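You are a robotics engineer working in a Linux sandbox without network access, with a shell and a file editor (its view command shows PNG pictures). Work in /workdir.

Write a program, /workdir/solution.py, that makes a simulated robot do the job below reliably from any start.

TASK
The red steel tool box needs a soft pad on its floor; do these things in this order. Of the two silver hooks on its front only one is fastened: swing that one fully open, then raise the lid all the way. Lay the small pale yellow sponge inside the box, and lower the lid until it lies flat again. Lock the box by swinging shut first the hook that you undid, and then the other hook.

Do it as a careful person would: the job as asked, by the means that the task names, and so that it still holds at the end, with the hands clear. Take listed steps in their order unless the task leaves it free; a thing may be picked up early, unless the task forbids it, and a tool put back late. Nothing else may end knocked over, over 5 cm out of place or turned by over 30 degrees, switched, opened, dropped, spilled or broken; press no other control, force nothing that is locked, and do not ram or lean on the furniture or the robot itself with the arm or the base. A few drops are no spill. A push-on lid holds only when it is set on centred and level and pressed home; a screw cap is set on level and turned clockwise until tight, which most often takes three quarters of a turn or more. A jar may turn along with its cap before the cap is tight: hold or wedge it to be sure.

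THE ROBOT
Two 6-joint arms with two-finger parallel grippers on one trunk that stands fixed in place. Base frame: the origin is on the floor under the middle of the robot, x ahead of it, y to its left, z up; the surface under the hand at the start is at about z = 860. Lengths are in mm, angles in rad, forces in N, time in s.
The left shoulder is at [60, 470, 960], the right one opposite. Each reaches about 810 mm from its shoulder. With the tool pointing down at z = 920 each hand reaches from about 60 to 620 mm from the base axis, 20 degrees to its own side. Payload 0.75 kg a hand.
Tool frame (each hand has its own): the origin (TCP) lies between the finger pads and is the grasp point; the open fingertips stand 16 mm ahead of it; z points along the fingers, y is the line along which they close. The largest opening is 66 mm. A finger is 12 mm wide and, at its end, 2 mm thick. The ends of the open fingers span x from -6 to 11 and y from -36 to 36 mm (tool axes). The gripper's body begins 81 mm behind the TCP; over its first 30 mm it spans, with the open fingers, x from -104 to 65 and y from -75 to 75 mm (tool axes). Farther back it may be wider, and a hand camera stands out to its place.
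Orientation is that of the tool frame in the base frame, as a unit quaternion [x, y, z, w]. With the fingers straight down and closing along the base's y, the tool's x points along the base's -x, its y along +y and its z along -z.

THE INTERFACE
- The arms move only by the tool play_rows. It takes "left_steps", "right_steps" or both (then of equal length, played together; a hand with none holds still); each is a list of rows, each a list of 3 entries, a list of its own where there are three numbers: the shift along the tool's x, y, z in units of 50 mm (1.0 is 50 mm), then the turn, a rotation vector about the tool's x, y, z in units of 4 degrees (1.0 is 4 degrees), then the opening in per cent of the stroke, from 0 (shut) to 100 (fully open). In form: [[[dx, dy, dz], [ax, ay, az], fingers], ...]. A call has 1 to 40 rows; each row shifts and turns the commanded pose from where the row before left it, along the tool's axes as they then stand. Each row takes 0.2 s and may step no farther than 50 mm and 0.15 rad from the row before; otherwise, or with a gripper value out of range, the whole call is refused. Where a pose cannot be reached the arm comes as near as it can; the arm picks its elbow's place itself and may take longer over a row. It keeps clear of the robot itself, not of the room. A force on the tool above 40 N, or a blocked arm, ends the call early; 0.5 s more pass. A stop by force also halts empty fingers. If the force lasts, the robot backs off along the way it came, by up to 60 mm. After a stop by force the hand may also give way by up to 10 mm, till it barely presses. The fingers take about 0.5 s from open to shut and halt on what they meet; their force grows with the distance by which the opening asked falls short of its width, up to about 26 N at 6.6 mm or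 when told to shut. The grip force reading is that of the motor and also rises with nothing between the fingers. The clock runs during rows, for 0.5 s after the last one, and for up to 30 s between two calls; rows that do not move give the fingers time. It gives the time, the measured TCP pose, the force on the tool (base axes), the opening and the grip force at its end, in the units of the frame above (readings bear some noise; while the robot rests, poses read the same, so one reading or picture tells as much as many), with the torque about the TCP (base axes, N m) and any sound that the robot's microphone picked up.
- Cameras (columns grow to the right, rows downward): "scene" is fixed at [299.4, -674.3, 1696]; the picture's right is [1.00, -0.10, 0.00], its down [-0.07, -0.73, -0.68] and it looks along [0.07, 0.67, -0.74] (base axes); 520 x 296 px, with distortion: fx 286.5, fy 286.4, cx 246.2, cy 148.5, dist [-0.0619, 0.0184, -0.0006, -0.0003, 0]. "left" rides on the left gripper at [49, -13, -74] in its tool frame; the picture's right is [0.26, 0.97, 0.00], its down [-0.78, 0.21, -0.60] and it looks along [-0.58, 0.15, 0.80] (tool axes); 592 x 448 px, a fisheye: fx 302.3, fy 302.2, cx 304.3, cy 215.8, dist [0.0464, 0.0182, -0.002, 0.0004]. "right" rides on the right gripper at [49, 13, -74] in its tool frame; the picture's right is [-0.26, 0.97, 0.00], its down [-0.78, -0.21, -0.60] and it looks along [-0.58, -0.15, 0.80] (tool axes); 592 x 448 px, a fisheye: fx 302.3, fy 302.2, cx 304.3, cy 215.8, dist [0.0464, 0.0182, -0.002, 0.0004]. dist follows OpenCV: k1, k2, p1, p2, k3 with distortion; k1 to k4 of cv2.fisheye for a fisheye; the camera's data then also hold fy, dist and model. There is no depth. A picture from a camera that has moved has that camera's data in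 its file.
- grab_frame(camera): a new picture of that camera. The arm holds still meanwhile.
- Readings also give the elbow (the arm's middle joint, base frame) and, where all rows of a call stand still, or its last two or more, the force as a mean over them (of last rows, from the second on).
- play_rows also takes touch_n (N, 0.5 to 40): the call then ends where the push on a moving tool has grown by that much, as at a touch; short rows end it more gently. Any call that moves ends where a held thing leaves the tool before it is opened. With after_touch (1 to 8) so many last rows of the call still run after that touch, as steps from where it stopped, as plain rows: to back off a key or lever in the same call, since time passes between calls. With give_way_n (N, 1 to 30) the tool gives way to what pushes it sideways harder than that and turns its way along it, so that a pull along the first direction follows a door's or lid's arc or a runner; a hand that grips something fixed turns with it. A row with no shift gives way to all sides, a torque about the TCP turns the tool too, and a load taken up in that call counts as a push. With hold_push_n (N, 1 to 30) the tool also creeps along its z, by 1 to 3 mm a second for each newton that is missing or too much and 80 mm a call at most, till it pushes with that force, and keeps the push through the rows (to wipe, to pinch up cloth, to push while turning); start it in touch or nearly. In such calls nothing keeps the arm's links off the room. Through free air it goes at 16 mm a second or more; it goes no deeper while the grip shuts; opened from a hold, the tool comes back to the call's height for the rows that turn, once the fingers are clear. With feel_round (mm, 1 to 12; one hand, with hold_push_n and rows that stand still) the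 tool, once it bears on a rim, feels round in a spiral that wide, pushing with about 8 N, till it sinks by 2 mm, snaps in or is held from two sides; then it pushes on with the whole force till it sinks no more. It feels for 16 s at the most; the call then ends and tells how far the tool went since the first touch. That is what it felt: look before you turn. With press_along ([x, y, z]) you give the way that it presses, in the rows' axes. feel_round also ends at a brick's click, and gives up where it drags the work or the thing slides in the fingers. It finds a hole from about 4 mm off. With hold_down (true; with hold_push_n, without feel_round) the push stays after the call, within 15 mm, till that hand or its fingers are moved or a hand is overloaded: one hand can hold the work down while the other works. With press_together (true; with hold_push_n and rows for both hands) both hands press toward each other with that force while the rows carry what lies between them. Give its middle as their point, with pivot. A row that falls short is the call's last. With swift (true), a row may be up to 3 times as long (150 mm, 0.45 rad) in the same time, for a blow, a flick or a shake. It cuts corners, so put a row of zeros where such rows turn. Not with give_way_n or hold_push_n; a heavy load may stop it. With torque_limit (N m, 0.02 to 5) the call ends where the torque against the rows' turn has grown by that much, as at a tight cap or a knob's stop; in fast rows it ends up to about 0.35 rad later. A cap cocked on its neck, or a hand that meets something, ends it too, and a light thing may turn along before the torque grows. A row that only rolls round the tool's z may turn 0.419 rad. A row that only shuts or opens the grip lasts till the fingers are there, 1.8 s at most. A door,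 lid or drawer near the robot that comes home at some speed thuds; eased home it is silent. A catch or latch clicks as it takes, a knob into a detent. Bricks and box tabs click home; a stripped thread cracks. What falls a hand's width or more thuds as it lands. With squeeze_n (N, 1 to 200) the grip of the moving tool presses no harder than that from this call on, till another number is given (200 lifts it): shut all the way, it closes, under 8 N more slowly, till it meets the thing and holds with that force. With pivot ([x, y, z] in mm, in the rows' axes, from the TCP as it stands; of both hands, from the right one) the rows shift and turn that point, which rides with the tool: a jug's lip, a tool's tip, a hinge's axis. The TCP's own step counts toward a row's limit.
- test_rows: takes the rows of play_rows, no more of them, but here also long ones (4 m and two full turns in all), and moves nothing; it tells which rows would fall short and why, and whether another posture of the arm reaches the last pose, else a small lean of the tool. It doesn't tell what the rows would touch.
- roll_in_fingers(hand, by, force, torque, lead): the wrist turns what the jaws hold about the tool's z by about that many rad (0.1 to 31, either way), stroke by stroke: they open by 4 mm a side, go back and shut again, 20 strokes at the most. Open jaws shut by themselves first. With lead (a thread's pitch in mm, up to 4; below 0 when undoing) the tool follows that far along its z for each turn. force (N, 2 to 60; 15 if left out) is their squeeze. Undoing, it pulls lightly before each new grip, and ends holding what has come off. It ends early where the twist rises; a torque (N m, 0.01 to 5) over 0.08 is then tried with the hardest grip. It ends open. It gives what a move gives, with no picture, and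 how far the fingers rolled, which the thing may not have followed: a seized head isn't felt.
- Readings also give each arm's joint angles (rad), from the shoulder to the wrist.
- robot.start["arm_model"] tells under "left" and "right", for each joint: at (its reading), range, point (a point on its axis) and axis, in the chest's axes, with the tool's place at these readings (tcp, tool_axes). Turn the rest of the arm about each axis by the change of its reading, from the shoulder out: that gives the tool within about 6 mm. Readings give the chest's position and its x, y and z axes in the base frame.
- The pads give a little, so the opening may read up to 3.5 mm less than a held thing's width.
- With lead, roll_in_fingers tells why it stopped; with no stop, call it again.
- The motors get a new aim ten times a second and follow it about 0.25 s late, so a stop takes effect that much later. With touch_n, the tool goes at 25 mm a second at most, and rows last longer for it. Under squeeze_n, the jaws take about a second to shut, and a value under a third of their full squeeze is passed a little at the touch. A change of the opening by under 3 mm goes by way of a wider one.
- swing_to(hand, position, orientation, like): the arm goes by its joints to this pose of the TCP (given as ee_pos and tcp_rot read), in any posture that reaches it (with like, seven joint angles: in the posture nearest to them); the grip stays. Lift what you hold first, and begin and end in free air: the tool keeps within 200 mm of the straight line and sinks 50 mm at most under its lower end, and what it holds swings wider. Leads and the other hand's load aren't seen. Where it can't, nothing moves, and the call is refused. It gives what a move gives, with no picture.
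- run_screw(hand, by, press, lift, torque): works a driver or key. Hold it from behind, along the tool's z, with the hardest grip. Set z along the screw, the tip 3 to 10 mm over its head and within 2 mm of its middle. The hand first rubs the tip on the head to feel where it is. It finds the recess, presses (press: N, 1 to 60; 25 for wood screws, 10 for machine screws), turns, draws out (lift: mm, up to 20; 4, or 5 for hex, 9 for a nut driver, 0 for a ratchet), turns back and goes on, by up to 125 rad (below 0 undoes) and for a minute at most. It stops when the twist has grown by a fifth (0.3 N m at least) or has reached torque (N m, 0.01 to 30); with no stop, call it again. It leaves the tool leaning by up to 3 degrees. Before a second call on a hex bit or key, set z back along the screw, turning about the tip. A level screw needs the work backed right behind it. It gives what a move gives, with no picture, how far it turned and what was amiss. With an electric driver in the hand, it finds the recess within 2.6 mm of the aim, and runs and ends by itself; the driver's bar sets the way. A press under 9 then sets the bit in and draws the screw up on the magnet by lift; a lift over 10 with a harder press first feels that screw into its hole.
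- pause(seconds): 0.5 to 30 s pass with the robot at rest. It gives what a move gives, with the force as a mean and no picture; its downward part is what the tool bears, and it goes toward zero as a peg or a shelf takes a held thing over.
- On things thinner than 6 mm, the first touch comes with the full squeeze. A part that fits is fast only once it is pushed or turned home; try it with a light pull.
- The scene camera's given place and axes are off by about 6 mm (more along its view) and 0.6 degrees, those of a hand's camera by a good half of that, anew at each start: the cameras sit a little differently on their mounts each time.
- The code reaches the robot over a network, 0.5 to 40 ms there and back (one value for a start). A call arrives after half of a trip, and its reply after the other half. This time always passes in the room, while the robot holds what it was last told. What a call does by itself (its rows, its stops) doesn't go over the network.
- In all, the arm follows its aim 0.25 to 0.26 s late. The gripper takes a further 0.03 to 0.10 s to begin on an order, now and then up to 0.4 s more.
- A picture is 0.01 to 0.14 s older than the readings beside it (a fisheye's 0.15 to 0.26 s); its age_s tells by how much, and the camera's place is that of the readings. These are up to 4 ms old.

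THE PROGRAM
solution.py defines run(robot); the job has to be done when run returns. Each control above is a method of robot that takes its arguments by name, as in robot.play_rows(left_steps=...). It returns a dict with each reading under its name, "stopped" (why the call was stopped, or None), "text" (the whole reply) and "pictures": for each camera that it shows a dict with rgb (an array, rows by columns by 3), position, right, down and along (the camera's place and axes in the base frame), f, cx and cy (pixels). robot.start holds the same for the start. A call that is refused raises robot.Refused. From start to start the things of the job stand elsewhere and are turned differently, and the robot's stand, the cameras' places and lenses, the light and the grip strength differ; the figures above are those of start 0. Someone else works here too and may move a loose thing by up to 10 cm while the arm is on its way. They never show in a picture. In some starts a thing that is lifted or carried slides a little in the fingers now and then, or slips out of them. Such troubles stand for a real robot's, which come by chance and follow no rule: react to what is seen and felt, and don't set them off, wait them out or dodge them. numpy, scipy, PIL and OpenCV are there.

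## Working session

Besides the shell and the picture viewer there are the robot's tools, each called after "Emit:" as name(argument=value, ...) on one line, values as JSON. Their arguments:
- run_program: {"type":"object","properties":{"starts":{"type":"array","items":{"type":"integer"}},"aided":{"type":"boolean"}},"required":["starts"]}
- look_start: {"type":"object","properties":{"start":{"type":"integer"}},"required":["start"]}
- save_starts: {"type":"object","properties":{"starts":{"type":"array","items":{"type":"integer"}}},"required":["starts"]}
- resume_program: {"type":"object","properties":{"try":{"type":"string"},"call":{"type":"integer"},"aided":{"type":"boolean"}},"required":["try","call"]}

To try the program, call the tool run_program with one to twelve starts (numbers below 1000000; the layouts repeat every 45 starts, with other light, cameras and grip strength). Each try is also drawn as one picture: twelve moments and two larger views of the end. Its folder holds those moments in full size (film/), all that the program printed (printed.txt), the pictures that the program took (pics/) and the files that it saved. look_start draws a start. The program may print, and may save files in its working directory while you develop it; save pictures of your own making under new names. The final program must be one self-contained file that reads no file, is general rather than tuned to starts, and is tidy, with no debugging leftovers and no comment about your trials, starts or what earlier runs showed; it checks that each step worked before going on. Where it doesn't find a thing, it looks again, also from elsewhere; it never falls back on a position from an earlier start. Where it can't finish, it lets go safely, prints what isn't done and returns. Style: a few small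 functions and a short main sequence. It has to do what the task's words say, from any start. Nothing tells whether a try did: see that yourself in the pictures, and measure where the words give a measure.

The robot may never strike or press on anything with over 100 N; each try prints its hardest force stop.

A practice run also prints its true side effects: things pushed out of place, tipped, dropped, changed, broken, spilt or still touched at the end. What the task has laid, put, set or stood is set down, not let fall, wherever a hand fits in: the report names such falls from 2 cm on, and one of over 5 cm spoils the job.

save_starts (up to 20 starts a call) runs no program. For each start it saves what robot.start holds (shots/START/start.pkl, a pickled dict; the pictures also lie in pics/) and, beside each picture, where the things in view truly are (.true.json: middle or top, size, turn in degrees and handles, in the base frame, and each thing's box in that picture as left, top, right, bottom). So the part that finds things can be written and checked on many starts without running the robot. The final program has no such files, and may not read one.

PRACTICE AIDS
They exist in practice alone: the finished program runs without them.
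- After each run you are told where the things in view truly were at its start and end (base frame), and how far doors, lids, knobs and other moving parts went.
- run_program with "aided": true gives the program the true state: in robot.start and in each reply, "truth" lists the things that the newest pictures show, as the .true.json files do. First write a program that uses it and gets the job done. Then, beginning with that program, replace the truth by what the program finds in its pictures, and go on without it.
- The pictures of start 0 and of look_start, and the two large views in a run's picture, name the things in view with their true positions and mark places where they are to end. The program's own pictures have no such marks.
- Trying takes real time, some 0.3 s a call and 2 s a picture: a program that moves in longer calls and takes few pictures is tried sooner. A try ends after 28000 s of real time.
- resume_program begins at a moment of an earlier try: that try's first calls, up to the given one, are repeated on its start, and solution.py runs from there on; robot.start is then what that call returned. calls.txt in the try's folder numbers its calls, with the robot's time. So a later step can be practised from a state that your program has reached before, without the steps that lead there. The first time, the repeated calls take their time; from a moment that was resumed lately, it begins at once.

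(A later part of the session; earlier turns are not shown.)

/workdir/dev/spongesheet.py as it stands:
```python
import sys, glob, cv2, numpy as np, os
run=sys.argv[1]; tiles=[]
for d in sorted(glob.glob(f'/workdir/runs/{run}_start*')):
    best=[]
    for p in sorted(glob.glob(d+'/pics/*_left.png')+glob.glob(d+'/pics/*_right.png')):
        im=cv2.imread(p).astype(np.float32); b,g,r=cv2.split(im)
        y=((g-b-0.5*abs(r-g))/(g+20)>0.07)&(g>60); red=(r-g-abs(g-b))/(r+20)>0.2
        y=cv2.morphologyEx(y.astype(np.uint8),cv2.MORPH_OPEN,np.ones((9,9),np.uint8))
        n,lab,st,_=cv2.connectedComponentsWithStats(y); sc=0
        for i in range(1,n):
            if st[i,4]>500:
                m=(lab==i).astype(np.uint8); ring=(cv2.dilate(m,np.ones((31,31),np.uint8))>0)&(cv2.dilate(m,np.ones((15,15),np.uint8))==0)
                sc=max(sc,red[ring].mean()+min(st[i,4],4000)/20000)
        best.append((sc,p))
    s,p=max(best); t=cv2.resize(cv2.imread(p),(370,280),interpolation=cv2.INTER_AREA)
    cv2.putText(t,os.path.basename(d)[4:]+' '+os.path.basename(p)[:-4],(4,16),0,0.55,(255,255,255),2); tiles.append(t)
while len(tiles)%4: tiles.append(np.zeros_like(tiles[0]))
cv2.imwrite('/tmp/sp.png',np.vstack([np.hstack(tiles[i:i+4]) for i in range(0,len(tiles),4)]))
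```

Emit:
run_program(starts=[184,185,186,187,188,189,190,191,192])

```text
start 184: the program ran to its end; ended at 443 s after 188 calls; force stops 0; side effects: none; picture: runs/049_start184/film.png
truly, at the start (base frame, mm): left tool box latch middle [366.0, 249.0, 974.0], turned to 0.0 degrees (shut 0.0, open 60.0); tool box lid middle [473.0, 133.0, 1017.0], turned to -0.0 degrees (shut 0.0, open 105.0); waxing sponge middle [350.0, -170.0, 874.0]; tool box middle [475.0, 133.0, 922.0], turned -90.0 degrees; right tool box latch middle [365.0, -14.0, 955.0], turned to 60.0 degrees (shut 0.0, open 60.0); drill direction switch middle [509.0, -429.0, 1024.0], slid to 5.0 (shut -5.0, open 5.0); cordless drill middle [514.0, -429.0, 998.0], turned 82.0 degrees; drill trigger middle [517.0, -407.0, 1015.0], slid to -0.0 (shut 0.0, open 8.0); drill chuck middle [528.0, -331.0, 1058.0], turned to 0.0 degrees (shut 0.0, open 360.0); drill battery middle [514.0, -424.0, 884.0], turned 82.0 degrees; drill battery release latch middle [522.0, -368.0, 886.0], turned to -0.0 degrees (shut 0.0, open 14.0); ball-peen hammer middle [532.0, -698.0, 873.0], turned 86.0 degrees
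truly, at the end (base frame, mm): left tool box latch middle [364.0, 243.0, 974.0], turned to 0.1 degrees (shut 0.0, open 60.0); tool box lid middle [470.0, 127.0, 1017.0], turned to -0.0 degrees (shut 0.0, open 105.0); tool box middle [473.0, 127.0, 922.0], turned -90.0 degrees; right tool box latch middle [363.0, 3.0, 974.0], turned to 0.0 degrees (shut 0.0, open 60.0); drill chuck middle [528.0, -331.0, 1058.0], turned to 0.0 degrees (shut 0.0, open 360.0); drill direction switch middle [509.0, -429.0, 1024.0], slid to 5.0 (shut -5.0, open 5.0); drill trigger middle [517.0, -407.0, 1015.0], slid to -0.0 (shut 0.0, open 8.0); cordless drill middle [514.0, -429.0, 998.0], turned 82.0 degrees
truly, parts that move: left tool box latch turns from 0 (shut) to 60 (open) degrees: 0 at the start, 0 to 60 on the way, 0.1 at the end; tool box lid turns from 0 (shut) to 105 (open) degrees: -0 at the start, -0 to 105 on the way, -0 at the end; right tool box latch turns from 0 (shut) to 60 (open) degrees: 60 at the start, -0 to 60 on the way, 0 at the end; drill direction switch slides from -5 (shut) to 5 (open) mm: 5 at the start, 5 to 5 on the way, 5 at the end; drill trigger slides from 0 (shut) to 8 (open) mm: -0 at the start, -0 to -0 on the way, -0 at the end; drill chuck turns from 0 (shut) to 360 (open) degrees: 0 at the start, 0 to 0 on the way, 0 at the end; drill battery release latch turns from 0 (shut) to 14 (open) degrees: -0 at the start, -0 to -0 on the way, -0 at the end
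Done.

start 185: the program ran to its end; ended at 443 s after 159 calls; force stops 0; side effects: none; picture: runs/049_start185/film.png
truly, at the start (base frame, mm): left tool box latch middle [373.0, 222.0, 974.0], turned to 0.0 degrees (shut 0.0, open 60.0); tool box lid middle [477.0, 104.0, 1017.0], turned to -0.0 degrees (shut 0.0, open 105.0); waxing sponge middle [350.0, -170.0, 874.0]; tool box middle [479.0, 104.0, 922.0], turned -92.0 degrees; right tool box latch middle [365.0, -40.0, 955.0], turned to 60.0 degrees (shut 0.0, open 60.0); drill direction switch middle [509.0, -429.0, 1024.0], slid to 5.0 (shut -5.0, open 5.0); cordless drill middle [514.0, -429.0, 998.0], turned 82.0 degrees; drill trigger middle [517.0, -407.0, 1015.0], slid to -0.0 (shut 0.0, open 8.0); drill chuck middle [528.0, -331.0, 1058.0], turned to 0.0 degrees (shut 0.0, open 360.0); drill battery middle [514.0, -424.0, 884.0], turned 82.0 degrees; wooden vee block middle [515.0, 530.0, 876.0], turned -86.0 degrees; ball-peen hammer middle [532.0, -698.0, 873.0], turned 86.0 degrees; steel bench block middle [530.0, 670.0, 870.0], turned -97.0 degrees
truly, at the end (base frame, mm): left tool box latch middle [371.0, 217.0, 974.0], turned to 0.1 degrees (shut 0.0, open 60.0); tool box lid middle [474.0, 98.0, 1017.0], turned to -0.0 degrees (shut 0.0, open 105.0); tool box middle [476.0, 98.0, 922.0], turned -92.0 degrees; right tool box latch middle [361.0, -23.0, 974.0], turned to 0.0 degrees (shut 0.0, open 60.0); drill direction switch middle [509.0, -429.0, 1024.0], slid to 5.0 (shut -5.0, open 5.0); cordless drill middle [514.0, -429.0, 998.0], turned 82.0 degrees; drill trigger middle [517.0, -407.0, 1015.0], slid to -0.0 (shut 0.0, open 8.0)
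truly, parts that move: left tool box latch turns from 0 (shut) to 60 (open) degrees: 0 at the start, 0 to 60 on the way, 0.1 at the end; tool box lid turns from 0 (shut) to 105 (open) degrees: -0 at the start, -0 to 105 on the way, -0 at the end; right tool box latch turns from 0 (shut) to 60 (open) degrees: 60 at the start, -0 to 60 on the way, 0 at the end; drill direction switch slides from -5 (shut) to 5 (open) mm: 5 at the start, 5 to 5 on the way, 5 at the end; drill trigger slides from 0 (shut) to 8 (open) mm: -0 at the start, -0 to -0 on the way, -0 at the end; drill chuck turns from 0 (shut) to 360 (open) degrees: 0 at the start, 0 to 0 on the way, 0 at the end
Done.

start 186: the program ran to its end; ended at 540 s after 223 calls; force stops 0; side effects: none; picture: runs/049_start186/film.png
truly, at the start (base frame, mm): left tool box latch middle [370.0, 239.0, 974.0], turned to 0.0 degrees (shut 0.0, open 60.0); tool box lid middle [484.0, 130.0, 1017.0], turned to -0.0 degrees (shut 0.0, open 105.0); waxing sponge middle [350.0, -120.0, 874.0]; tool box middle [486.0, 130.0, 922.0], turned -87.0 degrees; right tool box latch middle [385.0, -24.0, 955.0], turned to 60.0 degrees (shut 0.0, open 60.0); drill direction switch middle [509.0, -379.0, 1024.0], slid to 5.0 (shut -5.0, open 5.0); cordless drill middle [514.0, -379.0, 998.0], turned 82.0 degrees; drill trigger middle [517.0, -357.0, 1015.0], slid to -0.0 (shut 0.0, open 8.0); drill chuck middle [528.0, -281.0, 1058.0], turned to 0.0 degrees (shut 0.0, open 360.0); drill battery middle [514.0, -374.0, 884.0], turned 82.0 degrees; ball-peen hammer middle [532.0, -648.0, 873.0], turned 86.0 degrees
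truly, at the end (base frame, mm): left tool box latch middle [370.0, 241.0, 974.0], turned to 0.1 degrees (shut 0.0, open 60.0); tool box lid middle [485.0, 133.0, 1017.0], turned to -0.0 degrees (shut 0.0, open 105.0); tool box middle [487.0, 133.0, 922.0], turned -86.0 degrees; right tool box latch middle [387.0, 1.0, 974.0], turned to 0.0 degrees (shut 0.0, open 60.0); cordless drill middle [514.0, -379.0, 998.0], turned 82.0 degrees
truly, parts that move: left tool box latch turns from 0 (shut) to 60 (open) degrees: 0 at the start, 0 to 60 on the way, 0.1 at the end; tool box lid turns from 0 (shut) to 105 (open) degrees: -0 at the start, -0 to 105 on the way, -0 at the end; right tool box latch turns from 0 (shut) to 60 (open) degrees: 60 at the start, -0 to 60 on the way, 0 at the end; drill direction switch slides from -5 (shut) to 5 (open) mm: 5 at the start, 5 to 5 on the way, 5 at the end; drill trigger slides from 0 (shut) to 8 (open) mm: -0 at the start, -0 to -0 on the way, -0 at the end; drill chuck turns from 0 (shut) to 360 (open) degrees: 0 at the start, 0 to 0 on the way, 0 at the end; drill battery release latch turns from 0 (shut) to 14 (open) degrees: -0 at the start, -0 to -0 on the way, -0 at the end
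Setback, trying to shut the hook that was undone: the left arm was stopped: a pose was out of reach
Done.

start 187: the program ran to its end; ended at 535 s after 226 calls; force stops 0; side effects: none; picture: runs/049_start187/film.png
truly, at the start (base frame, mm): left tool box latch middle [596.0, -152.0, 974.0], turned to 0.0 degrees (shut 0.0, open 60.0); tool box lid middle [473.0, -53.0, 1017.0], turned to -0.0 degrees (shut 0.0, open 105.0); waxing sponge middle [350.0, -370.0, 874.0]; tool box middle [471.0, -53.0, 922.0], turned 98.0 degrees; right tool box latch middle [559.0, 108.0, 955.0], turned to 60.0 degrees (shut 0.0, open 60.0); drill chuck middle [528.0, -531.0, 1058.0], turned to 0.0 degrees (shut 0.0, open 360.0); drill trigger middle [517.0, -607.0, 1015.0], slid to -0.0 (shut 0.0, open 8.0); drill direction switch middle [509.0, -629.0, 1024.0], slid to 5.0 (shut -5.0, open 5.0); cordless drill middle [514.0, -629.0, 998.0], turned 82.0 degrees; drill battery release latch middle [522.0, -568.0, 886.0], turned to -0.0 degrees (shut 0.0, open 14.0); steel bench block middle [530.0, 470.0, 870.0], turned -97.0 degrees; drill battery middle [514.0, -624.0, 884.0], turned 82.0 degrees; wooden vee block middle [515.0, 330.0, 876.0], turned -86.0 degrees; centre punch middle [595.0, -485.0, 865.0], turned -102.0 degrees
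truly, at the end (base frame, mm): left tool box latch middle [590.0, -147.0, 974.0], turned to 0.1 degrees (shut 0.0, open 60.0); tool box lid middle [469.0, -47.0, 1017.0], turned to -0.0 degrees (shut 0.0, open 105.0); tool box middle [467.0, -48.0, 922.0], turned 97.0 degrees; right tool box latch middle [559.0, 91.0, 974.0], turned to 0.0 degrees (shut 0.0, open 60.0); drill chuck middle [528.0, -531.0, 1058.0], turned to 0.0 degrees (shut 0.0, open 360.0)
truly, parts that move: left tool box latch turns from 0 (shut) to 60 (open) degrees: 0 at the start, 0 to 60 on the way, 0.1 at the end; tool box lid turns from 0 (shut) to 105 (open) degrees: -0 at the start, -0 to 105 on the way, -0 at the end; right tool box latch turns from 0 (shut) to 60 (open) degrees: 60 at the start, -0 to 60 on the way, 0 at the end; drill chuck turns from 0 (shut) to 360 (open) degrees: 0 at the start, 0 to 0 on the way, 0 at the end; drill trigger slides from 0 (shut) to 8 (open) mm: -0 at the start, -0 to -0 on the way, -0 at the end; drill direction switch slides from -5 (shut) to 5 (open) mm: 5 at the start, 5 to 5 on the way, 5 at the end; drill battery release latch turns from 0 (shut) to 14 (open) degrees: -0 at the start, -0 to -0 on the way, -0 at the end; broom head bristles turns from 0 (shut) to 28 (open) degrees: 0.1 at the start, 0.1 to 0.1 on the way, 0.1 at the end
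Done.

start 188: the program ran to its end; ended at 448 s after 169 calls; force stops 0; side effects: none; picture: runs/049_start188/film.png
truly, at the start (base frame, mm): left tool box latch middle [362.0, 242.0, 974.0], turned to 0.0 degrees (shut 0.0, open 60.0); tool box lid middle [466.0, 124.0, 1017.0], turned to -0.0 degrees (shut 0.0, open 105.0); waxing sponge middle [350.0, -170.0, 874.0]; tool box middle [468.0, 124.0, 922.0], turned -92.0 degrees; right tool box latch middle [354.0, -20.0, 955.0], turned to 60.0 degrees (shut 0.0, open 60.0); drill direction switch middle [509.0, -429.0, 1024.0], slid to 5.0 (shut -5.0, open 5.0); cordless drill middle [514.0, -429.0, 998.0], turned 82.0 degrees; drill trigger middle [517.0, -407.0, 1015.0], slid to -0.0 (shut 0.0, open 8.0); drill chuck middle [528.0, -331.0, 1058.0], turned to 0.0 degrees (shut 0.0, open 360.0); drill battery middle [514.0, -424.0, 884.0], turned 82.0 degrees; drill battery release latch middle [522.0, -368.0, 886.0], turned to -0.0 degrees (shut 0.0, open 14.0); ball-peen hammer middle [532.0, -698.0, 873.0], turned 86.0 degrees
truly, at the end (base frame, mm): left tool box latch middle [360.0, 239.0, 974.0], turned to 0.1 degrees (shut 0.0, open 60.0); tool box lid middle [463.0, 120.0, 1017.0], turned to -0.0 degrees (shut 0.0, open 105.0); tool box middle [465.0, 120.0, 922.0], turned -92.0 degrees; right tool box latch middle [351.0, -1.0, 974.0], turned to 0.0 degrees (shut 0.0, open 60.0); drill direction switch middle [509.0, -429.0, 1024.0], slid to 5.0 (shut -5.0, open 5.0); cordless drill middle [514.0, -429.0, 998.0], turned 82.0 degrees; drill trigger middle [517.0, -407.0, 1015.0], slid to -0.0 (shut 0.0, open 8.0)
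truly, parts that move: left tool box latch turns from 0 (shut) to 60 (open) degrees: 0 at the start, 0 to 60 on the way, 0.1 at the end; tool box lid turns from 0 (shut) to 105 (open) degrees: -0 at the start, -0 to 105 on the way, -0 at the end; right tool box latch turns from 0 (shut) to 60 (open) degrees: 60 at the start, -0 to 60 on the way, 0 at the end; drill direction switch slides from -5 (shut) to 5 (open) mm: 5 at the start, 5 to 5 on the way, 5 at the end; drill trigger slides from 0 (shut) to 8 (open) mm: -0 at the start, -0 to -0 on the way, -0 at the end; drill chuck turns from 0 (shut) to 360 (open) degrees: 0 at the start, 0 to 0 on the way, 0 at the end; drill battery release latch turns from 0 (shut) to 14 (open) degrees: -0 at the start, -0 to -0 on the way, -0 at the end
Done.

start 189: the program ran to its end; ended at 560 s after 220 calls; force stops 0; side effects: none; picture: runs/049_start189/film.png
truly, at the start (base frame, mm): left tool box latch middle [699.0, -147.0, 974.0], turned to 0.0 degrees (shut 0.0, open 60.0); tool box lid middle [583.0, -40.0, 1017.0], turned to -0.0 degrees (shut 0.0, open 105.0); waxing sponge middle [450.0, -370.0, 874.0]; tool box middle [581.0, -40.0, 922.0], turned 94.0 degrees; right tool box latch middle [679.0, 116.0, 955.0], turned to 60.0 degrees (shut 0.0, open 60.0); drill chuck middle [628.0, -531.0, 1058.0], turned to 0.0 degrees (shut 0.0, open 360.0); drill direction switch middle [609.0, -629.0, 1024.0], slid to 5.0 (shut -5.0, open 5.0); drill trigger middle [617.0, -607.0, 1015.0], slid to -0.0 (shut 0.0, open 8.0); cordless drill middle [614.0, -629.0, 998.0], turned 82.0 degrees; drill battery release latch middle [622.0, -568.0, 886.0], turned to -0.0 degrees (shut 0.0, open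 14.0); steel bench block middle [630.0, 470.0, 870.0], turned -97.0 degrees; drill battery middle [614.0, -624.0, 884.0], turned 82.0 degrees; wooden vee block middle [615.0, 330.0, 876.0], turned -86.0 degrees
truly, at the end (base frame, mm): left tool box latch middle [688.0, -141.0, 974.0], turned to 0.1 degrees (shut 0.0, open 60.0); tool box lid middle [576.0, -30.0, 1017.0], turned to -0.0 degrees (shut 0.0, open 105.0); tool box middle [574.0, -30.0, 922.0], turned 92.0 degrees; right tool box latch middle [679.0, 99.0, 974.0], turned to 0.0 degrees (shut 0.0, open 60.0)
truly, parts that move: left tool box latch turns from 0 (shut) to 60 (open) degrees: 0 at the start, 0 to 60 on the way, 0.1 at the end; tool box lid turns from 0 (shut) to 105 (open) degrees: -0 at the start, -0 to 105 on the way, -0 at the end; right tool box latch turns from 0 (shut) to 60 (open) degrees: 60 at the start, -0 to 60 on the way, 0 at the end; drill chuck turns from 0 (shut) to 360 (open) degrees: 0 at the start, 0 to 0 on the way, 0 at the end; drill direction switch slides from -5 (shut) to 5 (open) mm: 5 at the start, 5 to 5 on the way, 5 at the end; drill trigger slides from 0 (shut) to 8 (open) mm: -0 at the start, -0 to -0 on the way, -0 at the end; drill battery release latch turns from 0 (shut) to 14 (open) degrees: -0 at the start, -0 to -0 on the way, -0 at the end; broom head bristles turns from 0 (shut) to 28 (open) degrees: 0.1 at the start, 0.1 to 0.1 on the way, 0.1 at the end
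Done.

start 190: the program ran to its end; ended at 529 s after 214 calls; force stops 0; side effects: none; picture: runs/049_start190/film.png
truly, at the start (base frame, mm): left tool box latch middle [612.0, -71.0, 974.0], turned to 0.0 degrees (shut 0.0, open 60.0); tool box lid middle [522.0, 58.0, 1017.0], turned to -0.0 degrees (shut 0.0, open 105.0); waxing sponge middle [400.0, -220.0, 874.0]; tool box middle [520.0, 58.0, 922.0], turned 82.0 degrees; right tool box latch middle [649.0, 189.0, 955.0], turned to 60.0 degrees (shut 0.0, open 60.0); drill direction switch middle [559.0, -479.0, 1024.0], slid to 5.0 (shut -5.0, open 5.0); cordless drill middle [564.0, -479.0, 998.0], turned 82.0 degrees; drill trigger middle [567.0, -457.0, 1015.0], slid to -0.0 (shut 0.0, open 8.0); drill chuck middle [578.0, -381.0, 1058.0], turned to 0.0 degrees (shut 0.0, open 360.0); drill battery middle [564.0, -474.0, 884.0], turned 82.0 degrees; drill battery release latch middle [572.0, -418.0, 886.0], turned to -0.0 degrees (shut 0.0, open 14.0); ball-peen hammer middle [582.0, -748.0, 873.0], turned 86.0 degrees
truly, at the end (base frame, mm): left tool box latch middle [609.0, -78.0, 974.0], turned to 0.1 degrees (shut 0.0, open 60.0); tool box lid middle [518.0, 51.0, 1017.0], turned to -0.0 degrees (shut 0.0, open 105.0); tool box middle [516.0, 51.0, 922.0], turned 82.0 degrees; right tool box latch middle [641.0, 160.0, 974.0], turned to 0.0 degrees (shut 0.0, open 60.0)
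truly, parts that move: left tool box latch turns from 0 (shut) to 60 (open) degrees: 0 at the start, 0 to 60 on the way, 0.1 at the end; tool box lid turns from 0 (shut) to 105 (open) degrees: -0 at the start, -0 to 105 on the way, -0 at the end; right tool box latch turns from 0 (shut) to 60 (open) degrees: 60 at the start, -0 to 60 on the way, 0 at the end; drill direction switch slides from -5 (shut) to 5 (open) mm: 5 at the start, 5 to 5 on the way, 5 at the end; drill trigger slides from 0 (shut) to 8 (open) mm: -0 at the start, -0 to -0 on the way, -0 at the end; drill chuck turns from 0 (shut) to 360 (open) degrees: 0 at the start, 0 to 0 on the way, 0 at the end; drill battery release latch turns from 0 (shut) to 14 (open) degrees: -0 at the start, -0 to -0 on the way, -0 at the end; broom head bristles turns from 0 (shut) to 28 (open) degrees: 0.1 at the start, 0.1 to 0.1 on the way, 0.1 at the end
Done.

start 191: the program ran to its end; ended at 550 s after 220 calls; force stops 0; side effects: none; picture: runs/049_start191/film.png
truly, at the start (base frame, mm): left tool box latch middle [612.0, -144.0, 974.0], turned to 0.0 degrees (shut 0.0, open 60.0); tool box lid middle [523.0, -14.0, 1017.0], turned to -0.0 degrees (shut 0.0, open 105.0); waxing sponge middle [400.0, -320.0, 874.0]; tool box middle [521.0, -14.0, 922.0], turned 81.0 degrees; right tool box latch middle [652.0, 116.0, 955.0], turned to 60.0 degrees (shut 0.0, open 60.0); drill chuck middle [578.0, -481.0, 1058.0], turned to 0.0 degrees (shut 0.0, open 360.0); drill direction switch middle [559.0, -579.0, 1024.0], slid to 5.0 (shut -5.0, open 5.0); drill trigger middle [567.0, -557.0, 1015.0], slid to -0.0 (shut 0.0, open 8.0); cordless drill middle [564.0, -579.0, 998.0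], turned 82.0 degrees; drill battery release latch middle [572.0, -518.0, 886.0], turned to -0.0 degrees (shut 0.0, open 14.0); drill battery middle [564.0, -574.0, 884.0], turned 82.0 degrees; wooden vee block middle [565.0, 380.0, 876.0], turned -86.0 degrees; steel bench block middle [580.0, 520.0, 870.0], turned -97.0 degrees
truly, at the end (base frame, mm): left tool box latch middle [609.0, -148.0, 974.0], turned to 0.1 degrees (shut 0.0, open 60.0); tool box lid middle [517.0, -21.0, 1017.0], turned to -0.0 degrees (shut 0.0, open 105.0); tool box middle [515.0, -20.0, 922.0], turned 83.0 degrees; right tool box latch middle [640.0, 90.0, 974.0], turned to 0.0 degrees (shut 0.0, open 60.0)
truly, parts that move: left tool box latch turns from 0 (shut) to 60 (open) degrees: 0 at the start, 0 to 60 on the way, 0.1 at the end; tool box lid turns from 0 (shut) to 105 (open) degrees: -0 at the start, -0 to 105 on the way, -0 at the end; right tool box latch turns from 0 (shut) to 60 (open) degrees: 60 at the start, -0 to 60 on the way, 0 at the end; drill chuck turns from 0 (shut) to 360 (open) degrees: 0 at the start, 0 to 0 on the way, 0 at the end; drill direction switch slides from -5 (shut) to 5 (open) mm: 5 at the start, 5 to 5 on the way, 5 at the end; drill trigger slides from 0 (shut) to 8 (open) mm: -0 at the start, -0 to -0 on the way, -0 at the end; drill battery release latch turns from 0 (shut) to 14 (open) degrees: -0 at the start, -0 to -0 on the way, -0 at the end; broom head bristles turns from 0 (shut) to 28 (open) degrees: 0.1 at the start, 0.1 to 0.1 on the way, 0.1 at the end
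Done.

start 192: the program ran to its end; ended at 382 s after 155 calls; force stops 0; side effects: none; picture: runs/049_start192/film.png
truly, at the start (base frame, mm): left tool box latch middle [346.0, 12.0, 974.0], turned to 0.0 degrees (shut 0.0, open 60.0); tool box lid middle [470.0, -86.0, 1017.0], turned to -0.0 degrees (shut 0.0, open 105.0); waxing sponge middle [350.0, -370.0, 874.0]; tool box middle [472.0, -86.0, 922.0], turned -81.0 degrees; right tool box latch middle [386.0, -248.0, 955.0], turned to 60.0 degrees (shut 0.0, open 60.0); steel bench block middle [530.0, 470.0, 870.0], turned -97.0 degrees; wooden vee block middle [515.0, 330.0, 876.0], turned -86.0 degrees
truly, at the end (base frame, mm): left tool box latch middle [343.0, 18.0, 974.0], turned to 0.1 degrees (shut 0.0, open 60.0); tool box lid middle [465.0, -80.0, 1017.0], turned to -0.0 degrees (shut 0.0, open 105.0); tool box middle [467.0, -80.0, 922.0], turned -82.0 degrees; right tool box latch middle [377.0, -219.0, 974.0], turned to 0.0 degrees (shut 0.0, open 60.0); drill chuck middle [527.0, -531.0, 1058.0], turned to 0.0 degrees (shut 0.0, open 360.0)
truly, parts that move: left tool box latch turns from 0 (shut) to 60 (open) degrees: 0 at the start, 0 to 60 on the way, 0.1 at the end; tool box lid turns from 0 (shut) to 105 (open) degrees: -0 at the start, -0 to 105 on the way, -0 at the end; right tool box latch turns from 0 (shut) to 60 (open) degrees: 60 at the start, -0 to 60 on the way, 0 at the end; drill chuck turns from 0 (shut) to 360 (open) degrees: 0 at the start, 0 to 0 on the way, 0 at the end; drill battery release latch turns from 0 (shut) to 14 (open) degrees: -0 at the start, -0 to -0 on the way, -0 at the end; drill trigger slides from 0 (shut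) to 8 (open) mm: -0 at the start, -0 to -0 on the way, -0 at the end; drill direction switch slides from -5 (shut) to 5 (open) mm: 5 at the start, 5 to 5 on the way, 5 at the end
Done.
```

```bash
cd /workdir && cmp solution.py bak/final_045.py && cmp solution.py runs/049_start192/solution.py && python3 dev/spongesheet.py 049; python3 -c "
import cv2; im=cv2.imread('/tmp/sp.png'); cv2.imwrite('/tmp/sp.png',cv2.resize(im,None,fx=.6,fy=.6,interpolation=cv2.INTER_AREA))"; cat runs/04[5679]_start*/printed.txt | sort | uniq -c; grep -c -E "DBG|open\(|truth|pickle" solution.py
```

```text
     45 Done.
      1 Setback, trying to lower the lid: the way was blocked
      1 Setback, trying to shut the hook that was undone: the left arm was stopped: a pose was out of reach
0
```

View /tmp/sp.png

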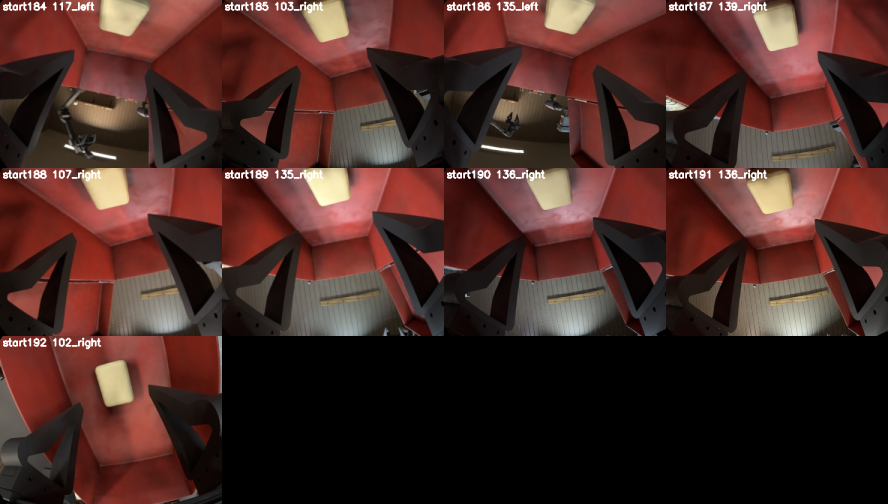

